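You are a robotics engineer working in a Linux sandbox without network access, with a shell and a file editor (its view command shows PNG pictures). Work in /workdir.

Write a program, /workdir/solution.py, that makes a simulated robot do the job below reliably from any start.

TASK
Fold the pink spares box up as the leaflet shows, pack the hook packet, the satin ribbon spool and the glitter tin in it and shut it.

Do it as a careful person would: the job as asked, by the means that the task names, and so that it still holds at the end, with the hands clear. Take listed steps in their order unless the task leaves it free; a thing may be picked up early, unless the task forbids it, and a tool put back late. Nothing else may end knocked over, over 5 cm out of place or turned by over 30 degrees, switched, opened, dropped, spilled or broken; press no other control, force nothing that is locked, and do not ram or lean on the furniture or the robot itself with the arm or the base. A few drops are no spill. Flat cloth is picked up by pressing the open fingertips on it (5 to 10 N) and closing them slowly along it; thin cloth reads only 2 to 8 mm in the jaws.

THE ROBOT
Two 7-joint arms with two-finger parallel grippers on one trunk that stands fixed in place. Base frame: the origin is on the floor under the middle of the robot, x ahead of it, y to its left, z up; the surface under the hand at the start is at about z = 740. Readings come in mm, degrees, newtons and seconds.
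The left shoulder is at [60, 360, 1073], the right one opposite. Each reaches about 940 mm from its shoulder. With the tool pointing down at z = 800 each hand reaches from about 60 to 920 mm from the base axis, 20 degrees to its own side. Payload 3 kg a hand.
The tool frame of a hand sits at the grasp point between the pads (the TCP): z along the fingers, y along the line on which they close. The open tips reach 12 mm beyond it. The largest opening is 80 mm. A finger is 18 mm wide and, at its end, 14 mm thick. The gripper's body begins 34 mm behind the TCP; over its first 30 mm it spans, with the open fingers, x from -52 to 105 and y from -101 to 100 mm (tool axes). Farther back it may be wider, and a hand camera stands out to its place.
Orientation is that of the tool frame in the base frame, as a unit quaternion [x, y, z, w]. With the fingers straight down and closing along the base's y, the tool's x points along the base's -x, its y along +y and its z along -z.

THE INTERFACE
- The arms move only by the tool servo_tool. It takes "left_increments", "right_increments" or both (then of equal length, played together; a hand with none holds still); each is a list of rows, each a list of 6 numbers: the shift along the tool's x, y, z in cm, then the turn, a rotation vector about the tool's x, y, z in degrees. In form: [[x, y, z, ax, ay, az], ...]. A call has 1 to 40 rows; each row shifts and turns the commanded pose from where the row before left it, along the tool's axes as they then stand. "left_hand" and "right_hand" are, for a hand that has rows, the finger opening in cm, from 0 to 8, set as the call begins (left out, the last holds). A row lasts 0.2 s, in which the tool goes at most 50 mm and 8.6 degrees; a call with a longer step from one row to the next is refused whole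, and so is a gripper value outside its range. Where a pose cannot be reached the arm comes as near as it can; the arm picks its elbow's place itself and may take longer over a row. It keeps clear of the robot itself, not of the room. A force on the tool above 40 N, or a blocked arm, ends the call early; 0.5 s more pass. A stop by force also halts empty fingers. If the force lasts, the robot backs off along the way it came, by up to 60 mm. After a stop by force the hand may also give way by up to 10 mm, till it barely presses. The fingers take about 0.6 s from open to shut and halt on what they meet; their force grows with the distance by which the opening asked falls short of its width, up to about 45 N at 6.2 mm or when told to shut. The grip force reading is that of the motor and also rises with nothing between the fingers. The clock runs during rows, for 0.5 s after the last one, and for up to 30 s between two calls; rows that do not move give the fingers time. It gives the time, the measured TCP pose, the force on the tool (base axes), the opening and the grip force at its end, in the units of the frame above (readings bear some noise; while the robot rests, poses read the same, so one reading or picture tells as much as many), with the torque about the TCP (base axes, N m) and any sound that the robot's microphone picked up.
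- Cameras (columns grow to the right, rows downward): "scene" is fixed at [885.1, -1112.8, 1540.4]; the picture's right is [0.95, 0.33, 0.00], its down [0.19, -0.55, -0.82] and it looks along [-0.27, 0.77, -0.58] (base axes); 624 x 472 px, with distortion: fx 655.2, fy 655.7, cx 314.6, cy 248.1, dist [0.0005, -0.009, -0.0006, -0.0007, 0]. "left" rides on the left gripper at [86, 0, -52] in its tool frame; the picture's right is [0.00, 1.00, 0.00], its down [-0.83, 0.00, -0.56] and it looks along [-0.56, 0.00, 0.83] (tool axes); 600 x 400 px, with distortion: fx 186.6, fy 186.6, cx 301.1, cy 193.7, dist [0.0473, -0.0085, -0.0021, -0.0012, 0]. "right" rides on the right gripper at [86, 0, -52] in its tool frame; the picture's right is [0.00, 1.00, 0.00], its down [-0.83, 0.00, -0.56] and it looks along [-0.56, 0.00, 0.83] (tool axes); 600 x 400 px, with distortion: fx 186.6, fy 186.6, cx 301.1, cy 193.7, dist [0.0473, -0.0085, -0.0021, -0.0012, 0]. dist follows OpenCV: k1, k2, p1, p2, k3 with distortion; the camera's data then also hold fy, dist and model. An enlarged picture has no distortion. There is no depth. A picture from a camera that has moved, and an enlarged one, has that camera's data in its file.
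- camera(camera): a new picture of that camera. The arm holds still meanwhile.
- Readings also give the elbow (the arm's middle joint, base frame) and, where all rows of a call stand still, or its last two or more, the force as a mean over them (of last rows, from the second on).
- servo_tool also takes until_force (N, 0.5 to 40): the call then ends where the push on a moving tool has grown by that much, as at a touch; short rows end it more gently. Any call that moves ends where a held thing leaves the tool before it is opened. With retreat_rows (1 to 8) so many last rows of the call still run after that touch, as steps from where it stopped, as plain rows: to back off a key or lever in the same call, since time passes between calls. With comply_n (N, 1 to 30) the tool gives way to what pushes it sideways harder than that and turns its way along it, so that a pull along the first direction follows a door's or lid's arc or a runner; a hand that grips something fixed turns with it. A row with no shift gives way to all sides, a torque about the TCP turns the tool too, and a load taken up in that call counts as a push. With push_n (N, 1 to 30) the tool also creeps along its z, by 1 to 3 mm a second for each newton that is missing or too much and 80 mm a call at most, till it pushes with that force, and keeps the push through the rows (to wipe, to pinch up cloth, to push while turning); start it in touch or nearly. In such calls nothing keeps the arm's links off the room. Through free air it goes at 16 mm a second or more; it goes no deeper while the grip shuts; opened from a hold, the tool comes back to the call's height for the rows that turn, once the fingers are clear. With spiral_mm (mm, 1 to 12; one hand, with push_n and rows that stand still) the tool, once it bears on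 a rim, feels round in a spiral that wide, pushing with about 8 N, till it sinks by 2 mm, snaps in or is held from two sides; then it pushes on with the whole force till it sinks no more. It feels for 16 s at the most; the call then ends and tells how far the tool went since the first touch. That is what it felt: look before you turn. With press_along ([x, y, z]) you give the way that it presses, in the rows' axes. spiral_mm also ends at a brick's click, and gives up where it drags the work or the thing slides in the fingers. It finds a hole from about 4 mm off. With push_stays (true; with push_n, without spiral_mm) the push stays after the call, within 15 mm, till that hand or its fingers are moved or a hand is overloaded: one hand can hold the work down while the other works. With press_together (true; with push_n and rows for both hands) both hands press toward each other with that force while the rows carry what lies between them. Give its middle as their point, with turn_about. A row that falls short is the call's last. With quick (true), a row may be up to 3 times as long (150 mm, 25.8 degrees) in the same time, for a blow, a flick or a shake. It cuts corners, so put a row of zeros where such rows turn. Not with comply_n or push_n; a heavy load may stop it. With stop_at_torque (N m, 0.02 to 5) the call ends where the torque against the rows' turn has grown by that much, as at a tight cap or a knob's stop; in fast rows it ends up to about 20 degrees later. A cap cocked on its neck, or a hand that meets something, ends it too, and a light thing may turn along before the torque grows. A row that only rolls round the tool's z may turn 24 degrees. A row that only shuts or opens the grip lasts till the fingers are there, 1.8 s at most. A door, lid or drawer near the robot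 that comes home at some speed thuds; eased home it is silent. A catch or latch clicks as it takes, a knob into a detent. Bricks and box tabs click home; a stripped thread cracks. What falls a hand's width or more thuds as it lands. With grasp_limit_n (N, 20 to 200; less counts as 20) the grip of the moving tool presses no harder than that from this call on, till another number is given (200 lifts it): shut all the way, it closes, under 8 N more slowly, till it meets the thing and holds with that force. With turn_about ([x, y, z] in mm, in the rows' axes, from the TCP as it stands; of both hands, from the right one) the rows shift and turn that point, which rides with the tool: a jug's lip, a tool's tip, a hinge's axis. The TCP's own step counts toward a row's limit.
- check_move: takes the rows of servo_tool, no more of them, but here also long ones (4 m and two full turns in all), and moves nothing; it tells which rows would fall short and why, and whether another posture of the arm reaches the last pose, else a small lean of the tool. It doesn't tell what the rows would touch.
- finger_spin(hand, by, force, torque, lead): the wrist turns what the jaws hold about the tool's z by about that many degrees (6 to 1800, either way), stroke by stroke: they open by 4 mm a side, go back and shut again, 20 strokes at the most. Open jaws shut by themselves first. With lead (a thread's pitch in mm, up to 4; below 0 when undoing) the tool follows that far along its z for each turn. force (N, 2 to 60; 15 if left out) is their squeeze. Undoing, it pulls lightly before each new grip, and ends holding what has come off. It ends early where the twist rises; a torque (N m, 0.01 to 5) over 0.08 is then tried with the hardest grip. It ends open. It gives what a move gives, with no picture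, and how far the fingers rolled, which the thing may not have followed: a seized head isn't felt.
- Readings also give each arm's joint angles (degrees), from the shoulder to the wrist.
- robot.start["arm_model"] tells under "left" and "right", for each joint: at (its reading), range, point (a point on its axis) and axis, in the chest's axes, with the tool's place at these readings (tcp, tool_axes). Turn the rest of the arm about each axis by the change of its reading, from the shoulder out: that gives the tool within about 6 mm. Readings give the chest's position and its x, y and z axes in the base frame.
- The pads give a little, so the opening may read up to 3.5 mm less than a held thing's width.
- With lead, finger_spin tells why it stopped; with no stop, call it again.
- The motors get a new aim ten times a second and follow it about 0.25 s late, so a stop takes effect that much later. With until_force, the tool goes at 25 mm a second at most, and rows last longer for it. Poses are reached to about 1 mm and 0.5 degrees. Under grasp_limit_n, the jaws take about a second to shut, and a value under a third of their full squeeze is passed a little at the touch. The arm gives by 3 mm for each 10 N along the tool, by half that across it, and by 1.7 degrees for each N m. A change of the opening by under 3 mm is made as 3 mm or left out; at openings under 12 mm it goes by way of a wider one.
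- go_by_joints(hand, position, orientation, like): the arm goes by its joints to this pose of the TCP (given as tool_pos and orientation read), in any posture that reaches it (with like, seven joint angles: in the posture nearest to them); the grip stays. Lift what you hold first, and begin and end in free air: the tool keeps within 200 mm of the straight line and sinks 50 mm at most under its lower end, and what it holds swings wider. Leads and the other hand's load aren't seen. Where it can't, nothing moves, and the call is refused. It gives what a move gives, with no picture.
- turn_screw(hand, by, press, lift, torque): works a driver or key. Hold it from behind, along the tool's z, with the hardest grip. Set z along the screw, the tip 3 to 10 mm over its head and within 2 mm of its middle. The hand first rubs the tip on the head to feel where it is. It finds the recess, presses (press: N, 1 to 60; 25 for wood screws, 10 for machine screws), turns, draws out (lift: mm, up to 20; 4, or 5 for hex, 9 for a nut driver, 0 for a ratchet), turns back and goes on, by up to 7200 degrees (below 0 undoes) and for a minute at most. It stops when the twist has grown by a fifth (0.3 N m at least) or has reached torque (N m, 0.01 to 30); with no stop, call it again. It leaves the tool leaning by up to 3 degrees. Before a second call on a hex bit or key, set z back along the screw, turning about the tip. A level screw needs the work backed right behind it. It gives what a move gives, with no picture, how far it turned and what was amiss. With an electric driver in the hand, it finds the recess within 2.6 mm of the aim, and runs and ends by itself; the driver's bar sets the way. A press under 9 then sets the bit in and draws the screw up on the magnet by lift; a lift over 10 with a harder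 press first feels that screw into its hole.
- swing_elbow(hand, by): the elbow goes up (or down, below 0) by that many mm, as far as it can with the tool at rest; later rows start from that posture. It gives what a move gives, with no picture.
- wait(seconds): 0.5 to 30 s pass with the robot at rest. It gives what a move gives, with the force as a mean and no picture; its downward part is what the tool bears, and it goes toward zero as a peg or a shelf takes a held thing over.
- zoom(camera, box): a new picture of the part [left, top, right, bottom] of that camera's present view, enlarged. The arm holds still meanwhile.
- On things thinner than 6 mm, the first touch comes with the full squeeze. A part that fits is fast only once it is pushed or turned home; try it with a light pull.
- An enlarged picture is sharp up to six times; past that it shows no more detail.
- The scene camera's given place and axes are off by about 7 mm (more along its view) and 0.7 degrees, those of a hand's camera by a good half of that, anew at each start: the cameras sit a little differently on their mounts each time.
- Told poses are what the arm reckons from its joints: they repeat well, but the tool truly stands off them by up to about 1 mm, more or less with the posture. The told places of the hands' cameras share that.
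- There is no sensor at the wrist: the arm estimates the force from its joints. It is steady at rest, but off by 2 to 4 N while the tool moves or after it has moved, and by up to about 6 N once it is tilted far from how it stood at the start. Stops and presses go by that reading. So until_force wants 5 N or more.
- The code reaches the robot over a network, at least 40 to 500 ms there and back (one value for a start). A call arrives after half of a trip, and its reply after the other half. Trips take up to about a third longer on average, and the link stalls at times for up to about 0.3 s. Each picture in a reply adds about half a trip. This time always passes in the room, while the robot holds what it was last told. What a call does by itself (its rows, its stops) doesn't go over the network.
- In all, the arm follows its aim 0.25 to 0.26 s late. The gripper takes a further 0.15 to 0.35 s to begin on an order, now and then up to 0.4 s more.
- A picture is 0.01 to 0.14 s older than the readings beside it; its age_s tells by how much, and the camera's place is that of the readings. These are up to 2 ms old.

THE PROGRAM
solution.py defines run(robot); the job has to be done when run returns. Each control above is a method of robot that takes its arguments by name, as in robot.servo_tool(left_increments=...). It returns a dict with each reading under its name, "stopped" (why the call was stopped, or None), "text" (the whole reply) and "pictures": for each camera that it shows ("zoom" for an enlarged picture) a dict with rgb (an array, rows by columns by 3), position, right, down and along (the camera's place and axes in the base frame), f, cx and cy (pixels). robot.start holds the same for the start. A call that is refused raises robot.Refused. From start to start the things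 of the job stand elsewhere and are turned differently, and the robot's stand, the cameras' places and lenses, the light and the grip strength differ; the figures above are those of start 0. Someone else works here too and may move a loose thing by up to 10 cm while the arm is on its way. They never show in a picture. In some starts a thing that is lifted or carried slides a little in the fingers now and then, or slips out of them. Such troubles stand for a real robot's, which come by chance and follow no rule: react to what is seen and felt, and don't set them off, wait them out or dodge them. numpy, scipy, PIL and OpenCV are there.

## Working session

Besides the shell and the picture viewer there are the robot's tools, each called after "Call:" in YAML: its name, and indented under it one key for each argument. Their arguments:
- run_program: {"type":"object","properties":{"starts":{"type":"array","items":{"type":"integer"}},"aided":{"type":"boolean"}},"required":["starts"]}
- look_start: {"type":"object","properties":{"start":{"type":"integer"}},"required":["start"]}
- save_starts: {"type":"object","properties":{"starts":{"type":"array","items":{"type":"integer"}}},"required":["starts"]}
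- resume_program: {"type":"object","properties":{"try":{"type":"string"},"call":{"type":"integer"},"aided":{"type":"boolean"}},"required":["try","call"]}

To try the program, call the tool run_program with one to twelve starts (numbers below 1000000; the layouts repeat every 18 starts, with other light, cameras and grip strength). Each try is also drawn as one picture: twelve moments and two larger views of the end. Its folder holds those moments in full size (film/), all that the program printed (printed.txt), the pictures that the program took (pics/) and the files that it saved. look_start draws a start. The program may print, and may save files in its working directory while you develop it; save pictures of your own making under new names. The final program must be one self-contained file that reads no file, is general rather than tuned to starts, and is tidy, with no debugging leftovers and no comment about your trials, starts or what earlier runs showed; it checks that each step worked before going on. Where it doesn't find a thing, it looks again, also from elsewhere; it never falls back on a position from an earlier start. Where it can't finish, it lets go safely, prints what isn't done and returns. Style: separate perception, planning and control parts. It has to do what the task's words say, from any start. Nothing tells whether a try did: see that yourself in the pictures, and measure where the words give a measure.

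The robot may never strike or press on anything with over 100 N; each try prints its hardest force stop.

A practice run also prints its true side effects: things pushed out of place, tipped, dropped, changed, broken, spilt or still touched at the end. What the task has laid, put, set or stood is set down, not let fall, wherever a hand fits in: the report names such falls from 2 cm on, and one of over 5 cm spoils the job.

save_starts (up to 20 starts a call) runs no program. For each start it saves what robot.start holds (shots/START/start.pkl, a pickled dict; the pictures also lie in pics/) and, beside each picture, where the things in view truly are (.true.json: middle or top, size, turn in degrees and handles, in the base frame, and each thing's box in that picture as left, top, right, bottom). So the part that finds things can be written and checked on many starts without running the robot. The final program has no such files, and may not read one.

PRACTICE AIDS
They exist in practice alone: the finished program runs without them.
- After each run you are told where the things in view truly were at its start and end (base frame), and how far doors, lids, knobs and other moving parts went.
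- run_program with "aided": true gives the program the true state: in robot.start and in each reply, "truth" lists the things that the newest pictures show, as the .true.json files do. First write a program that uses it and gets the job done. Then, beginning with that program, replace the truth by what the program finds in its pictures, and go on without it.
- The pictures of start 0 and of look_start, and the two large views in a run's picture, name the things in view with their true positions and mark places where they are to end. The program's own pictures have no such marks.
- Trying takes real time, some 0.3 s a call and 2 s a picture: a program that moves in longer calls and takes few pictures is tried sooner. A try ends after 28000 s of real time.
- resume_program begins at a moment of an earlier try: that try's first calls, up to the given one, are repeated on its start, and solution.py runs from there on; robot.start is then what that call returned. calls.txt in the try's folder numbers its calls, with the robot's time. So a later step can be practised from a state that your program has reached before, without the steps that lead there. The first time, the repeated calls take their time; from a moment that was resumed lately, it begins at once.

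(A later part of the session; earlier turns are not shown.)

```bash
cd /workdir && sed -n 1,330p src/c_plan.py
```

```text
# ======================================================================== planning: strokes
# A stroke is a list of legs; a leg is one servo call. All poses are in the box frame.

Key = namedtuple('Key', 'p R angles')                       # a pose, and the creases as they stand by then
Leg = namedtuple('Leg', 'keys opening options', defaults=(None, {}))
Way = namedtuple('Way', 'cost legs')                        # one way of making a stroke

HOVER = 125.0
WIDE = 80.0
PRISED = 48.0
RIM = 54.5


class Crease:
    """A level crease, and the stretch of card beyond it. Angles count from the table."""

    def __init__(self, hinge, out, length):
        self.hinge, self.out, self.length, self.along = hinge, out, length, np.cross(out, Z)

    @classmethod
    def of(cls, name, shift=0.0):
        panel = PANELS[name]
        return cls(panel.hinge + shift * np.cross(panel.out, Z), panel.out, ((panel.outline - panel.hinge) @ panel.out).max())

    def direction(self, angle):
        return self.out * np.cos(np.radians(angle)) + Z * np.sin(np.radians(angle))

    def face(self, angle, radius):
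        """The point of the card's outer face at this radius."""
        return self.hinge + radius * self.direction(angle) - CARD / 2 * self.direction(angle + 90)


def key(point, R, spot, angles):
    """The pose that brings a spot of the hand (tool frame) to a point."""
    return Key(point - R @ spot, R, angles)


def moved(k, shift):
    return Key(k.p + shift, k.R, k.angles)


def raised(k, height):
    return moved(k, height * Z)


def low_corner(R):
    """Where along the tool's x the fingertips are lowest."""
    return -HALF_PAD * np.sign(R[2, 0]) if abs(R[2, 0]) > 0.02 else 0.0


def hold_ways(places, headings, leans, opening=WIDE, height=CARD, force=28):
    """Ways to press the box on the table with both fingertips."""
    ways = []
    for (x, y), angle, lean in itertools.product(places, headings, leans):
        R = pointing_down(heading(angle))
        R = leaned(R, R[:, 0], lean)
        down = key(vec(x, y, height), R, vec(low_corner(R), 0, TIP), None)
        keys = [moved(raised(down, 14), -gap * R[:, 2]) for gap in (HOVER - 14, 36, 16)] + [raised(down, h) for h in (14, 5, 0)]
        ways.append(Way(abs(lean) / 20, [Leg(keys, opening, {'hold': force})]))
    return ways


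def view_ways(target, headings, height, lean=0):
    """Ways to hold a hand's camera over a point, with the camera to the side of these headings."""
    ways = []
    for (rank, angle), ahead in itertools.product(enumerate(headings), (70, 20, 120)):
        R = leaned(pointing_down(heading(angle - 90)), heading(angle), lean)
        ways.append(Way(rank / 2 + abs(ahead - 70) / 50, [Leg([Key(target + ahead * heading(angle) + height * Z, R, {})], WIDE)]))
    return ways


class Pusher:
    """A flat of a fingertip that faces a crease from outside: the pad of the outer finger, or the flanks of both."""

    def __init__(self, crease, flip, sway, folded, opening=0):
        self.crease, self.flip, self.folded, self.opening = crease, flip, folded, opening
        self.upright = leaned(pointing_down(flip * (crease.out if opening else crease.along)), crease.along, sway)
        self.thickness = FINGER if opening else 2 * HALF_PAD

    def at(self, point, tilt, angle):
        R = leaned(self.upright, self.crease.out, tilt)
        if self.opening:
            return key(point, R, vec(low_corner(R), self.flip * self.opening / 2, TIP), self.folded(angle))
        return key(point, R, vec(-HALF_PAD * np.sign(R[:, 0] @ self.crease.out), 0, TIP), self.folded(angle))

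    def by_edge(self, steps):
        """Keys at (distance out, height) from the foot of the flat panel's edge."""
        edge = self.crease.face(0, self.crease.length)
        return [self.at(edge + out * self.crease.out + height * Z, 4, 0) for out, height in steps]

    def push(self, angle, tilt, depth, squeeze):
        """The key that has the card at an angle: up to about upright by its edge, beyond that by its face."""
        crease = self.crease
        if angle < 90 - tilt:
            point = crease.face(angle, crease.length) - depth * (rot(crease.along, -tilt) @ Z)
        else:
            point = crease.face(angle, crease.length - depth)
            point = point - max(self.thickness * np.sin(np.radians(angle + tilt - 180)), 0) * crease.direction(angle + 90)
        return self.at(point - squeeze * crease.out, tilt, angle)


def prise_ways(name, angles, shifts, squeeze):
    """Ways to take a flat panel up by friction on its edge, far enough for the crease to keep a bend."""
    ways = []
    for shift, flip, sway, opening in itertools.product(shifts, (1, -1), (0, 10, -10), (WIDE, 62)):
        pad = Pusher(Crease.of(name, shift), flip, sway, lambda angle: {**angles, name: angle}, opening)
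        push, again = ({'push': -force * pad.crease.out} for force in (squeeze, squeeze - 4))
        lift = [pad.push(a, 4, 2, 0) for a in np.linspace(3, PRISED, 18)]
        legs = [Leg(pad.by_edge([(10, HOVER), (7, 22)]), opening), Leg(pad.by_edge([(7, 8), (7, 2), (7, 0), (4, -0.5), (1, -0.5)])),
                Leg(pad.by_edge([(1, -0.5)] * 7), None, push), Leg(lift[:11], None, push),
                Leg(pad.by_edge([(3, 17), (7, 10), (7, 3), (5, 0), (2, 0)])),
                Leg(pad.by_edge([(2, 0)] * 6), None, again), Leg(lift[:13], None, {**again, 'dwell': 2}),
                Leg(pad.by_edge([(-5, 19), (2, 14), (8, 14), (8, 45), (8, HOVER)]))]
        ways.append(Way(abs(sway) / 8 + abs(shift - shifts[0]) / 60 + (opening < WIDE), legs))
    return ways


def overfold_ways(name, angles, shifts, peak, force):
    """Ways to push a raised panel over and press it down, so that it springs back to about upright."""
    ways = []
    for shift, flip, lean in itertools.product(shifts, (1, -1), (12, 22)):
        flank = Pusher(Crease.of(name, shift), flip, 0, lambda angle: {**angles, name: angle})
        crease = flank.crease

        def arc(steps):
            return [flank.push(a, np.interp(a, (35, 75), (2, lean)), 9, 0) for a in steps]

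        low = max(angles[name] - 10, 12)
        start = moved(arc([low])[0], 9 * crease.out)
        press = -force * crease.direction(90 - (180 - peak) / 2)
        back = arc(np.linspace(peak, 70, 7)[1:])
        legs = [Leg([raised(start, HOVER), raised(start, 25), raised(start, 6), start], 0),
                Leg(arc(np.linspace(low, peak, 22)), None, {'press': press} if force else {'dwell': 5}),
                Leg(back + [raised(back[-1], 45), raised(back[-1], HOVER - 30)])]
        ways.append(Way(abs(lean - 12) / 20 + abs(shift - shifts[0]) / 60, legs))
    return ways


def outside(name, state, y, x=0.0):
    """Where a point of a panel's outer face, given as on the flat blank, is in this state."""
    R, t = panel_frames(state)[name]
    return R @ vec(x, y, 0) + t


def swing_ways(angles):
    """Ways to stand the back wall up by pushing the far end of the lid from behind."""
    ways = []
    crease = Crease(PANELS['back'].hinge, Y, 174.5)
    for x, flip, tilt in itertools.product((0, 30, -30), (1, -1), (33, 25, 42)):
        flank = Pusher(Crease(crease.hinge + x * X, Y, crease.length), flip, 0, lambda angle: {**angles, 'back': angle})

        def arc(steps):
            return [flank.push(a, np.interp(a, (55, 90), (tilt, 20)), np.interp(a, (25, 90), (16, 13)), 0) for a in steps]

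        up, down = arc(np.linspace(angles['back'], 89, 16)), arc(np.linspace(89, 46, 8)[1:])
        start, end = moved(up[0], 22 * Y), moved(down[-1], 16 * Y)
        above = moved(start, -60 * start.R[:, 2])
        legs = [Leg([raised(above, 30), above, start], 0), Leg(up, None, {'dwell': 6}), Leg(down + [end, raised(end, 60)])]
        ways.append(Way(abs(x) / 60 + abs(tilt - 33) / 15, legs))
    return ways


def shut_ways(angles):
    """Ways to swing the lid over with the rear finger, tuck its flap in with the front one and press it home."""
    ways = []
    back, lid, flap = (angles.get(name, 0) for name in ('back', 'lid', 'flap'))
    for x, flip in itertools.product((0, 20, -20, 40, -40), (1, -1)):
        def tool(tilt):
            return leaned(pointing_down(flip * Y), Y, tilt)

        def rear(back, lid, depth, tilt, opening, gap=0.0, flap=flap):
            state = {**angles, 'back': back, 'lid': lid, 'flap': flap}
            point = outside('lid', state, 241 - depth, x)
            if back + lid < 90 - tilt:
                point = outside('lid', state, 241, x) + depth * tool(tilt)[:, 2]
            return key(point + gap * flip * tool(tilt)[:, 1], tool(tilt), vec(0, flip * opening / 2, TIP), state)

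        def front(back, lid, flap, radius=32):
            state = {**angles, 'back': back, 'lid': lid, 'flap': flap}
            tip = outside('flap', state, 241 + radius, x)
            along = unit(outside('lid', state, 118) - outside('lid', state, 241))
            foot = outside('lid', state, 241, x) + np.cross(X, along)
            foot = foot + along * ((tip - foot) @ along)
            span = foot + along * np.sqrt(66 ** 2 - ((tip - foot) ** 2).sum()) - tip
            return key(tip, tool(-np.degrees(np.arctan2(span[2], span[1]))), vec(0, -flip * 33, TIP), state)

        start = rear(back, lid, 11, 46, WIDE, 22)
        above = moved(start, -60 * start.R[:, 2])
        stand = [rear(a, lid, np.interp(a, (45, 90), (11, 20)), np.interp(a, (45, 90), (46, 20)), WIDE) for a in np.linspace(back, 90, 10)]
        over = [rear(90, a, np.interp(a, (5, 50), (20, 38)), 20, WIDE) for a in np.linspace(lid, 58, 15)[1:]]
        tuck = [front(*step) for step in ((90, 60, flap), (89, 61, flap + 8), (87, 63, 70), (86, 65, 80), (85, 66, 90), (85, 67, 99), (85, 68, 107),
                                          (85, 70, 111), (85, 73, 111), (85, 76, 111, 30), (85, 79, 110, 25), (85, 82, 106, 20), (85, 85, 95, 14))]
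        held = tuck[-1].p + tuck[-1].R @ vec(0, flip * 33, TIP)
        clear = key(held, tool(0), vec(0, flip * WIDE / 2, TIP), tuck[-1].angles)
        home = [rear(85, a, 62, np.interp(a, (86, 92), (0, 10)), WIDE, flap=90) for a in np.linspace(87, 95, 6)]
        legs = [Leg([raised(above, 30), above, start], WIDE), Leg(stand + over), Leg(tuck[:1] * 2, 66), Leg(tuck[1:]), Leg([clear], WIDE),
                Leg(home, None, {'release': True, 'dwell': 1}), Leg([raised(home[-1], h) for h in (0, 6, 14, 30, 90)])]
        ways.append(Way(abs(x) / 60, legs))
    return ways


def steer_legs(name, spot, reach, flip, states, back, dwell):
    """Grips a standing panel at a spot, the fingers along reach (both as on the flat blank), and steers it."""
    held = np.column_stack([np.cross(flip * Z, reach), flip * Z, reach])

    def at(state, short=0.0):
        R, t = panel_frames(state)[name]
        return Key(R @ (spot - short * reach) + t, R @ held, state)

    start, end = at(states[0]), at(back[-1])
    return [Leg([raised(at(states[0], 35), 60), at(states[0], 35), start], 34), Leg([start], 0, {'grasp_limit_n': 20}),
            Leg([at(s) for s in states[1:]], None, {'dwell': dwell}), Leg([at(s) for s in back]), Leg([end], 30),
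            Leg([at(back[-1], 35), raised(at(back[-1], 35), 60)])]


def ear_ways(name, angles, peak=147):
    """Ways to turn an ear inward round its upright crease."""
    panel = PANELS[name]
    sign = np.sign(panel.hinge[0])
    spot = vec(sign * 127, panel.hinge[1] + 42 * panel.out[1], CARD / 2)
    angles = {**angles, panel.parent: min(angles[panel.parent], 87)}
    states = [{**angles, name: a} for a in np.linspace(angles.get(name, 0), peak, 19)]
    back = [{**angles, name: a} for a in np.linspace(peak, 0.6 * peak, 8)[1:]]
    return [Way(abs(sway) / 10, steer_legs(name, spot, rot(Z, sway) @ (-sign * X), flip, states, back, 4))
            for flip in (1, -1) for sway in (0, 12, -12)]


def rolled(angles, front, top, inner):
    return {**angles, 'front': front, 'top': top, 'inner': inner}


def lift_front_ways(angles):
    """Ways to raise the front wall some way by the upright inner wall."""
    top, inner = angles.get('top', 0), angles['inner']
    states = [rolled(angles, front, top, min(inner, 112 - front - top)) for front in np.linspace(angles.get('front', 0), 48, 13)]
    return [Way(abs(sway) / 10 + abs(x) / 60, steer_legs('inner', vec(x, -163, CARD / 2), rot(Z, sway) @ Y, flip, states, states[-2:6:-2], 3))
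            for flip in (1, -1) for x in (0, 25, -25, 50, -50) for sway in (0, 12, -12)]


def lift_back_ways(angles):
    """Ways to raise the back wall and the lid some way by a wing."""
    states = [{**angles, 'back': back} for back in np.linspace(angles.get('back', 0), 60, 16)]
    return [Way(abs(sway - 26) / 10, steer_legs(name, vec(sign * 111, 185, CARD / 2), rot(Z, sign * sway) @ (-sign * X), flip, states, states[-2:6:-2], 4))
            for name, sign in (('wing+', 1), ('wing-', -1)) for flip in (1, -1) for sway in (26, 18, 32)]


def roll_front_ways(angles):
    """Ways to stand the front wall up with one pad, roll the inner wall over the ears with the other and press it home."""
    # The tip of the outer pad (y, z), the tilt of the hand, its opening, and the inner crease by then.
    closing = [(-71, 50, 38, 66, 95), (-71, 50, 38, 56, 95), (-71, 50, 38, 46, 95), (-71, 50, 38, 36, 95)]
    sinking = [(-70.5, 48, 34, 36, 95), (-70, 46, 30, 36, 95), (-70, 44, 27, 36, 95), (-70, 42, 24, 36, 100), (-70, 40, 22, 36, 105)]
    pinching = [(-70, 35, 17, 30, 120), (-70, 30, 12, 24, 135), (-69.5, 24, 6, 18, 150), (-69, 16, 0, 14, 170)]
    ways = []
    for flip, x, sway in itertools.product((1, -1), (0, 25, -25, 48, -48), (0, 12, -12)):
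        def at(y, z, tilt, opening, roll, front=88):
            R = leaned(leaned(pointing_down(-flip * Y), X, sway * min(tilt / 20, 1)), -Y, tilt)
            return key(vec(x, y, z), R, vec(0, flip * opening / 2, TIP), rolled(angles, front, 0, roll))

        def behind(front, gap=0.0):
            slope, steep = np.radians(front), np.radians(max(front, 62))
            y, z = vec(-68, 1.5) + 58 * vec(-np.cos(slope), np.sin(slope)) + 9.5 * vec(np.cos(steep), -np.sin(steep))
            return at(y - gap, z, np.interp(front, (20, 60), (28, 38)), WIDE, 100, front)

        start = behind(angles['front'], 14)
        legs = [Leg([raised(start, 90), raised(start, 20), start], WIDE), Leg([behind(a) for a in np.linspace(angles['front'], 87, 14)])]
        legs += [Leg([at(*step)], step[3], {'grasp_limit_n': 200}) for step in closing]
        legs += [Leg([at(*step) for step in sinking], None, {'dwell': 1})]
        legs += [Leg([at(*step)] * 2, step[3]) for step in pinching]
        pinch = legs[-1].keys[-1]
        legs += [Leg([pinch] * 4, 8, {'snap': Y}), Leg([raised(pinch, 10), raised(pinch, HOVER - 15)])]
        ways.append(Way(abs(sway) / 10 + abs(x) / 60, legs))
    return ways


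def move_ways(angles, shift, turn):
    """Ways to slide the box over the table: by its front wall once that stands, else under two fingertips."""
    shares = np.linspace(0, 1, int(max(np.linalg.norm(shift) / 12, abs(turn) / 4)) + 2)

    def along(grip):
        return [Key(rot(Z, share * turn) @ grip.p + share * shift, rot(Z, share * turn) @ grip.R, {}) for share in shares]

    ways = []
    if angles.get('front', 0) > 80:
        for x, flip, sway in itertools.product((0, 45, -45), (1, -1), (0, 15, -15)):
            grip = Key(vec(x, -63, 40), leaned(pointing_down(flip * Y), X, sway), angles)
            keys = along(grip)
            legs = [Leg([raised(grip, HOVER - 30), raised(grip, 20), grip], 36), Leg([grip], 0, {'grasp_limit_n': 20}), Leg(keys),
                    Leg(keys[-1:], 36), Leg([raised(keys[-1], HOVER - 30)])]
            ways.append(Way(abs(x) / 60 + abs(sway) / 10, legs))
    else:
        for cost, (down,) in hold_ways([(0, 0), (0, 50), (0, 105)], range(0, 360, 45), (0, 15, -15)):
            keys, push = along(down.keys[-1]), {'push': -14 * Z}
            legs = [Leg([k._replace(angles=angles) for k in down.keys], WIDE), Leg(keys[:1] * 3, None, push), Leg(keys, None, push),
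                    Leg([raised(keys[-1], h) for h in (6, 16, HOVER)])]
            ways.append(Way(cost + abs(down.keys[-1].p[1]) / 100, legs))
    return ways


# A grip on a thing: the side of its outline that the jaws close across (0 its length, 1 its width) and the hand's lean.
Grip = namedtuple('Grip', 'across lean')
GRIP_HEIGHT = 12.0
# For each grip on the packet, where the things go in the box and the heading along which the jaws close there.
SLOTS = ({PACKET: (-12, 31, 0), SPOOL: (-24, -21, 0), TIN: (47, -2, 90)},
         {PACKET: (34, 20, 0), SPOOL: (-22, -24, 0), TIN: (-31, 30, 0)})


def gripping(foot, closing, lean, angles):
    R = pointing_down(heading(closing))
    return key(foot + GRIP_HEIGHT * Z, leaned(R, R[:, 0], lean), (TIP - 5) * Z, angles)


def pick_ways(box, thing, grip):
    """Ways to take a thing up from the table."""
    width = SHAPES[thing.name][grip.across]
    closings = thing.yaw - box.yaw + 90 * grip.across + np.arange(0, 360, 180 if thing.name == PACKET else 10)
    ways = []
    for closing, play in itertools.product(closings, (20, 11)):
        down = gripping(box.from_world(thing.foot), closing, grip.lean, box.angles)
        above = [moved(raised(down, 14), -gap * down.R[:, 2]) for gap in (95, 40, 12)]
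        legs = [Leg(above, width + play), Leg([raised(down, 14), down], None, {'until_force': 14}), Leg([down], 0, {'grasp_limit_n': 24}),
                Leg([raised(down, 14), above[1], moved(above[1], -35 * down.R[:, 2])])]
        ways.append(Way(abs(grip.lean) / 8 + (play < 20), legs))
    return ways


def free_slots(name, grip, packed, wanted):
    """Places in the box (as things in its frame) and closing headings that leave room for the jaws, the best first."""
    slots = []
```

```bash
cd /workdir && sed -n 331,640p src/c_plan.py
```

```text
    for dx, dy, closing in itertools.product(range(-96, 97, 6), range(-60, 61, 6), (0, 90)):
        thing = Thing(name, vec(wanted[0] + dx, wanted[1] + dy, CARD), closing - 90 * grip.across)
        jaws = thing.foot + np.outer((1, -1), heading(closing)) * (SHAPES[name][grip.across] / 2 + 13)
        outline = thing.outline()
        if (np.abs(outline[:, :2] - (0, 1.5)) < (76, 52)).all() and (np.abs(jaws[:, :2] - (0, 1.5)) < (67, 43)).all():
            if all(other.beyond_outline(outline).min() > 4 and other.beyond_outline(jaws).min() > 10 for other in packed):
                slots.append((np.hypot(dx, dy) / 8 + 2 * (closing != wanted[2]), thing, closing))
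    return sorted(slots, key=lambda slot: slot[0])[:4]


def place_ways(angles, grip, slots):
    """Ways to set a thing down in the box. The hand leans less there, to clear the rim, so the thing may touch with an edge first."""
    ways, tilt = [], np.radians(0.65 * abs(grip.lean))
    for (cost, thing, closing), flip, short in itertools.product(slots, (0, 180), (0, 3, 6)):
        width, depth = np.roll(SHAPES[thing.name][:2], grip.across)
        higher = GRIP_HEIGHT * (np.cos(tilt) - 1) + depth / 2 * np.sin(tilt) + short
        down = gripping(thing.foot + higher * Z, closing + flip, 0.35 * grip.lean, angles)
        legs = [Leg([raised(down, 85), raised(down, 55)], width), Leg([raised(down, h) for h in (30, 12, 4, 0)]),
                Leg([down] * 2, width + 9), Leg([raised(down, h) for h in (15, 50, 110)])]
        ways.append(Way(cost + short / 3, legs))
    return ways


# ======================================================================== planning: the steps of the leaflet
# A stroke is done when its crease stands at the least angle or more; leaves tells how it should leave the creases.

Stroke = namedtuple('Stroke', 'what ways holds crease least leaves')
ROUND = range(0, 360, 45)
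LEANS = (0, 18, -18, 34, -34)
ON_BACK = hold_ways([(x, 104) for x in (-52, 0, 52)], (90, 270), (0, 10, -10))
ON_LID = hold_ways([(x, 160) for x in (-25, 0, 25)], (0, 180), (0, 15, -15))
ON_RIM = hold_ways([(x, -62) for x in (-25, 0, 25)], (0, 180), (0, 15, -15, 28, -28), 60, RIM)
ASTRIDE_RIM = hold_ways([(x, -62) for x in (-66, -33, 0, 33, 66)], ROUND, LEANS + (45, -45), 0, RIM, 20)
ON_CORNER = hold_ways([(x, -71) for x in (-82, 82)], range(0, 360, 15), (45, -45), 0, RIM, 20)


def raising(name, holds, shifts, squeeze, peak, force, leaves):
    return [Stroke(f'prise up the {name}', partial(prise_ways, name, shifts=shifts, squeeze=squeeze), holds, name, 5, {name: 12}),
            Stroke(f'fold the {name} over', partial(overfold_ways, name, shifts=shifts, peak=peak, force=force), holds, name,
                   leaves[name] - 16, leaves)]


def side_step(tag, sign):
    holds = hold_ways([(-sign * x, 0) for x in (15, 35, 52)], (60, 90, 120, 240, 270, 300), (0, 12, -12, 24, -24, 36, -36), 56)
    return raising('side' + tag, holds, (0, 22, -22, 42, -42), 11, 140, 26, {'side' + tag: 85})


def ear_step(name, holds):
    return [Stroke(f'turn the {name} in', partial(ear_ways, name), holds, name, 68, {name: 85})]


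def front_step():
    locked = {name: 90 for name in ('front', 'top', 'inner', 'side+', 'side-', 'front ear+', 'front ear-')}
    return raising('inner', ON_BACK, (0, 14, -14), 16, 138, 0, {'inner': 78, 'top': 8}) + [
        Stroke('lift the front wall', lift_front_ways, ON_BACK, 'front', 13, {'front': 20}),
        Stroke('roll the inner wall in', roll_front_ways, ON_BACK, 'front', 82, locked)]


def wing_step(tag, sign):
    holds = hold_ways([(-sign * x, y) for x in (18, 42) for y in (150, 190)], range(0, 360, 30), LEANS, 50)
    return raising('wing' + tag, holds, (0, 12, -12), 13, 157, 0, {'wing' + tag: 90})


def flap_step():
    holds = hold_ways([(x, y) for x in (-35, 0, 35) for y in (143, 170)], ROUND, LEANS, 50)
    return raising('flap', holds, (0, 35, -35), 13, 104, 0, {'flap': 55})


def folding_steps():
    """Rows of strokes, in order. Panels that face each other are all prised up before any of them stands in the way."""
    both = (('+', 1), ('-', -1))
    sides, lid_parts = [side_step(*side) for side in both], [wing_step(*side) for side in both] + [flap_step()]
    on_lid = {sign: hold_ways([(-sign * x, y) for x, y in ((0, 215), (45, 215), (45, 180))], ROUND, LEANS, 50) for _, sign in both}
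    back = [Stroke('lift the back wall', lift_back_ways, ASTRIDE_RIM, 'back', 15, {'back': 23}),
            Stroke('stand the back wall up', swing_ways, ASTRIDE_RIM, 'back', 31, {'back': 38})]
    return [sides[0][:1], *sides[::-1], *[ear_step('front ear' + tag, ON_LID + ON_BACK) for tag, _ in both], front_step(),
            *[ear_step('back ear' + tag, ON_RIM + on_lid[sign]) for tag, sign in both],
            lid_parts[0][:1], lid_parts[1][:1], *lid_parts[::-1], back]


SHUT = [Stroke('shut the lid', shut_ways, ON_CORNER, 'lid', 84, {'back': 88, 'lid': 93, 'flap': 86, 'back ear+': 90, 'back ear-': 90})]


# ======================================================================== planning: arms

Choice = namedtuple('Choice', 'cost hand legs postures')
Pair = namedtuple('Pair', 'cost work hold')
Transfer = namedtuple('Transfer', 'cost grip pick slots')
SWIVELS = (0, 35, -25)
FORBIDDEN = 100
COMFORTABLE = 11
MOVES = sorted([(length * heading(angle), turn) for length in (0, 30, 60, 100, 145) for angle in (range(0, 360, 30) if length else [0])
                for turn in (0, 18, -18, 40, -40)][1:], key=lambda move: np.linalg.norm(move[0]) + 2.5 * abs(move[1]))


def shortfall(gap, least, wanted):
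    """A cost that grows as a gap falls below the wanted one, and forbids it under the least."""
    return np.where(gap < least, FORBIDDEN + least - gap, 4 * (np.maximum(wanted - gap, 0) / (wanted - least)) ** 2)


def held_keys(way):
    """The keys of a stroke during which the other hand holds the box."""
    return [k for leg in itertools.takewhile(lambda leg: 'release' not in leg.options, way.legs) for k in leg.keys]


def like(choice, ways):
    """The ways in which the hand is turned about as in a choice."""
    return [way for way in ways if (way.legs[0].keys[0].R * choice.legs[0].keys[0].R).sum() > 2.85]


def openings(way):
    """The opening of the jaws at each key."""
    widths = itertools.accumulate((leg.opening for leg in way.legs), lambda last, new: last if new is None else new)
    return [width for width, leg in zip(widths, way.legs) for _ in leg.keys]


class Planner:
    """Chooses among ways, hands and postures those that keep clear of limits, card, room and the other arm."""

    def __init__(self, start):
        self.arms = {hand: Arm(start, hand) for hand in HANDS}
        self.room = None
        self.failures = []      # choices that have gone wrong; those like them are avoided

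    def rate(self, hand, box, ways, states=None, but=None):
        """All ways in all elbow swivels: their choices, and the balls that the arm sweeps."""
        arm = self.arms[hand]
        keys = [[k for leg in way.legs for k in leg.keys] for way in ways]
        local, turned = np.array([[k.p for k in row] for row in keys]), np.array([[k.R for k in row] for row in keys])
        p, R = box.to_world(local), box.R @ turned
        fingers = p[:, :, None] + finger_balls(np.array([openings(way) for way in ways])) @ R.transpose(0, 1, 3, 2)
        palm = p[:, :, None] + HAND_BALLS[:, :3] @ R.transpose(0, 1, 3, 2)
        spread = [0]
        for i in range(1, p.shape[1]):
            if i == p.shape[1] - 1 or np.abs(p[:, i] - p[:, spread[-1]]).max() > 12 or p[0, i, 2] < p[0, i + 1, 2] - 8:
                spread.append(i)

        cost = np.array([way.cost for way in ways], float)
        for failure in filter(None, self.failures):
            first = failure.legs[0].keys[0]
            cost += 6 * (failure.hand == hand) * (np.linalg.norm(local[:, 0] - first.p, axis=1) < 20) * ((turned[:, 0] * first.R).sum((1, 2)) > 2.95)
        card = np.inf
        for i in spread:
            bulk, radii = box.from_world(palm[:, i]), HAND_RADII
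            if states:
                bulk, radii = np.concatenate([bulk, box.from_world(fingers[:, i, :4])], 1), np.concatenate([radii, FINGER_RADII[:4]])
            for angles in states or [keys[0][i].angles]:
                card = np.minimum(card, (distance_to_card(bulk, angles) - radii).min(1))
        cost += shortfall(card, -1, 7) + shortfall((self.room.distance(fingers[:, spread], but) - FINGER_RADII).min((1, 2)), -1, 7)
        cost += shortfall((self.room.distance(palm[:, spread], but) - HAND_RADII).min((1, 2)), 3, 25)
        if 'hold' in ways[0].legs[0].options:
            cost += shortfall(self.room.on_table(fingers[:, -1, 4:]).min(1), -15, 15)

        hopeful = np.argsort(cost)[:max(1, (cost < FORBIDDEN).sum())]
        chosen, swivel = np.tile(hopeful, len(SWIVELS)), np.repeat(SWIVELS, len(hopeful))
        path, miss = arm.track(p[chosen], R[chosen], swivel)
        balls = np.stack([arm.balls(path[:, i]) for i in spread], 1)
        links, radii = balls[:, :, len(HAND_RADII):], ARM_RADII[len(HAND_RADII):]
        cost = cost[chosen] + np.abs(swivel) / 50 + np.where(miss > 1.5, FORBIDDEN + miss, 0) + shortfall(arm.margin(path).min(1), 3, 18)
        cost += shortfall((balls[..., 2] - ARM_RADII).min((1, 2)) - box.origin[2], 21, 30)
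        cost += shortfall((self.room.distance(links) - radii).min((1, 2)), 5, 35)
        held = np.array(spread) < len(held_keys(ways[0]))
        return [Choice(c, hand, ways[i].legs, q) for c, i, q in zip(cost, chosen, path)], balls[:, held]

    def ranked(self, hand, box, ways, **options):
        """The choices that are not forbidden (or else the least bad one), the best first, with their sweeps."""
        choices, balls = self.rate(hand, box, ways, **options)
        costs = np.array([c.cost for c in choices])
        order = np.argsort(costs)[:max(1, (costs < FORBIDDEN).sum())]
        return [choices[i] for i in order], balls[order]

    def alone(self, box, ways, hands=HANDS, **options):
        return min((self.ranked(hand, box, ways, **options)[0][0] for hand in hands), key=lambda c: c.cost)

    def pair(self, box, works, holds, present=None, limit=FORBIDDEN):
        """The best stroke together with the best hold for the other hand. A present hold is kept if it serves."""
        states = list({tuple(round(a / 20) for a in k.angles.values()): k.angles for k in held_keys(works[0])}.values())
        best = Pair(limit, None, None)
        for strokes, sweeps in sorted((self.ranked(hand, box, works) for hand in HANDS), key=lambda found: found[0][0].cost):
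            if strokes[0].cost - 3 * (present is not None) > best.cost:
                continue
            grips, stands = self.ranked(other(strokes[0].hand), box, holds, states=states)
            costs = np.array([c.cost - 3 * (present is not None and c.legs is present.legs and c.hand == present.hand) for c in grips])
            for stroke, sweep in zip(strokes[:30], sweeps):
                hopeful, total = np.arange(len(grips)), stroke.cost + costs
                for part in (sweep[[sweep[:, 0, 2].argmin()]], sweep[::4], sweep):
                    hopeful = hopeful[total < best.cost]
                    total = stroke.cost + costs[hopeful] + 2 * shortfall(gap_between(part, stands[hopeful, -1]), 11, 30)
                if len(hopeful) and total.min() < best.cost:
                    best = Pair(total.min(), stroke, grips[hopeful[total.argmin()]])
        return best

    def beside(self, box, works, hand, others):
        """The best stroke for a hand while the other arm stands in a given posture."""
        strokes, sweeps = self.ranked(hand, box, works)
        stand = self.arms[other(hand)].balls(others[None])
        costs = [c.cost + 2 * shortfall(gap_between(sweep, stand)[0], 6, 30) for c, sweep in zip(strokes[:30], sweeps)]
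        return strokes[np.argmin(costs)]._replace(cost=min(costs))

    def strain(self, box, strokes, limit=np.inf):
        """By how much a row of strokes is harder than is comfortable, counted up to a limit."""
        boxes = itertools.accumulate(strokes[:-1], lambda box, stroke: box.changed(stroke.leaves), initial=box)
        total = 0.0
        for stroke, state in reversed(list(zip(strokes, boxes))):
            total += max(self.pair(state, stroke.ways(state.angles), stroke.holds, limit=min(limit - total + COMFORTABLE, FORBIDDEN)).cost - COMFORTABLE, 0)
            if total >= limit - 1e-6:
                return limit
        return total

    def may_move(self, box, shift, turn):
        """Whether the box can slide that way without touching anything or leaving the table."""
        card = np.concatenate([EDGE_SAMPLES[name][0][::2] @ R.T + t for name, (R, t) in panel_frames(box.angles).items() if name != 'top'])
        places = [box.changed(shift=share * shift, turn=share * turn) for share in np.linspace(0, 1, 7)]
        gaps = self.room.distance(np.array([place.to_world(card) for place in places]))
        edges = [self.room.on_table(place.to_world(PANELS['base'].outline)).min() for place in places]
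        return bool((gaps >= np.minimum(gaps[0] - 1, 9)).all()) and min(edges) >= min(edges[0], 12)

    def better_place(self, box, strain):
        """A move of the box that lowers the strain of what comes next, and the stroke that makes it; None if there is none."""
        least, best, since = strain(box, np.inf) - 3, None, 0
        for shift, turn in MOVES:
            since += best is not None
            if least < 2 or since > 70:
                break
            if self.may_move(box, shift, turn):
                cost = strain(box.changed(shift=shift, turn=turn), min(least, FORBIDDEN / 2))
                if cost < min(least, FORBIDDEN / 2):
                    drag = self.alone(box, move_ways(box.angles, shift, turn))
                    if drag.cost < 2 * COMFORTABLE:
                        least, best = cost - 1, (shift, turn, drag)
        return best

    def transfer(self, box, thing, packed, layout):
        """The best grip on a thing, with the strokes that pick it up and set it down in the box."""
        best = Transfer(FORBIDDEN, None, None, None)
        for across in (0, 1) if thing.name == PACKET else (0,):
            slots = free_slots(thing.name, Grip(across, 0), packed, SLOTS[across if thing.name == PACKET else layout][thing.name])
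            for lean, hand in itertools.product((0, 11, -11, 21, -21, 28, -28, 35, -35), HANDS) if slots else ():
                if abs(lean) / 8 < best.cost:
                    grip = Grip(across, lean)
                    pick = self.alone(box, pick_ways(box, thing, grip), (hand,), but=thing.name)
                    if pick.cost < best.cost:
                        place = self.alone(box, place_ways(box.angles, grip, slots), (hand,), states=[box.angles], but=thing.name)
                        best = min(best, Transfer(pick.cost + place.cost, grip, pick, slots), key=lambda found: found.cost)
        return best

    def bulk(self, reading):
        """Centres and radii of balls that cover both arms as they stand."""
        centres = []
        for hand, arm in self.arms.items():
            p, R = tool_pose(reading, hand)
            centres += [arm.balls(vec(*reading[hand + '_joint angles'])[None])[0], p + finger_balls(reading[hand + '_grip_width']) @ R.T]
        return np.concatenate(centres), np.tile(np.concatenate([ARM_RADII + 3, FINGER_RADII + 4]), 2)

    def park(self, q, outward=0):
        """A posture drawn back high on the arm's own side, with the hand turned as it is in q."""
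        return vec(8 - outward, -30, 0, 146, 0, 64, np.clip(q[6], -180, 90))

    def route(self, hand, start, goal, others, box):
        """Postures by way of which an arm gets to a goal, and whether it keeps clear of everything."""
        arm = self.arms[hand]
        stand = self.arms[other(hand)].balls(others[None])

        def lifted(q):
            p, R, _, _ = arm.forward(q[None])
            return arm.inverse(p + 110 * Z + 50 * unit(arm.shoulder - p[0]), R, q[None], 8)[0][0]

        def rolled_like(q, model):
            return np.append(q[:6], model[6])

        def gap(stops):
            q = np.concatenate([np.linspace(a, b, 17)[1:] for a, b in zip(stops, stops[1:])])
            p, R, _, _ = arm.forward(q)
            balls = arm.balls(q)
            tips = p[:, None] + np.outer((-1, 0, 1), 40 * Y) @ R.transpose(0, 2, 1)
            bulk, radii = np.concatenate([tips, balls], 1), np.concatenate([[22] * 3, ARM_RADII])
            card = distance_to_card(box.from_world(bulk), box.angles) - radii
            return min(gap_between(balls, stand)[0], (self.room.distance(bulk) - radii).min(), card.min() + 10)

        up, down, far = lifted(start), lifted(goal), self.park(start)
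        routes = [[], [up], [down], [up, down], [rolled_like(down, start), down], [up, rolled_like(up, goal)], [far], [far, self.park(goal)]]
        routes += [before + [self.park(start, outward), self.park(goal, outward)] + after
                   for outward in (0, 30) for before in ([], [up]) for after in ([], [down])]
        enough, best = min(gap([start, start]), gap([goal, goal]), 30) - 2, (-np.inf, None)
        for stops in routes:
            score = gap([start, *stops, goal])
            if score > best[0] + 2:
                best = score, stops + [goal]
            if score >= enough:
                break
        return best[1], best[0] >= min(enough, 3)

    def out_of_the_way(self, choice, start, idle):
        """Where the idle arm should stand for a stroke of the other and the trip to it: as it does, or parked."""
        arm = self.arms[other(choice.hand)]
        sweep = self.arms[choice.hand].balls(np.concatenate([np.linspace(start, choice.postures[0], 12), choice.postures[::3]]))
        places = np.array([idle] + [self.park(idle, outward) for outward in (0, 25, 50)])
        balls = arm.balls(places)
        gaps = np.minimum(gap_between(sweep, balls), 2 * (self.room.distance(balls) - ARM_RADII).min(1))
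        return places[np.argmax(np.minimum(gaps, (40, 70, 70, 70)) + (30, 0, 0, 0))]
```

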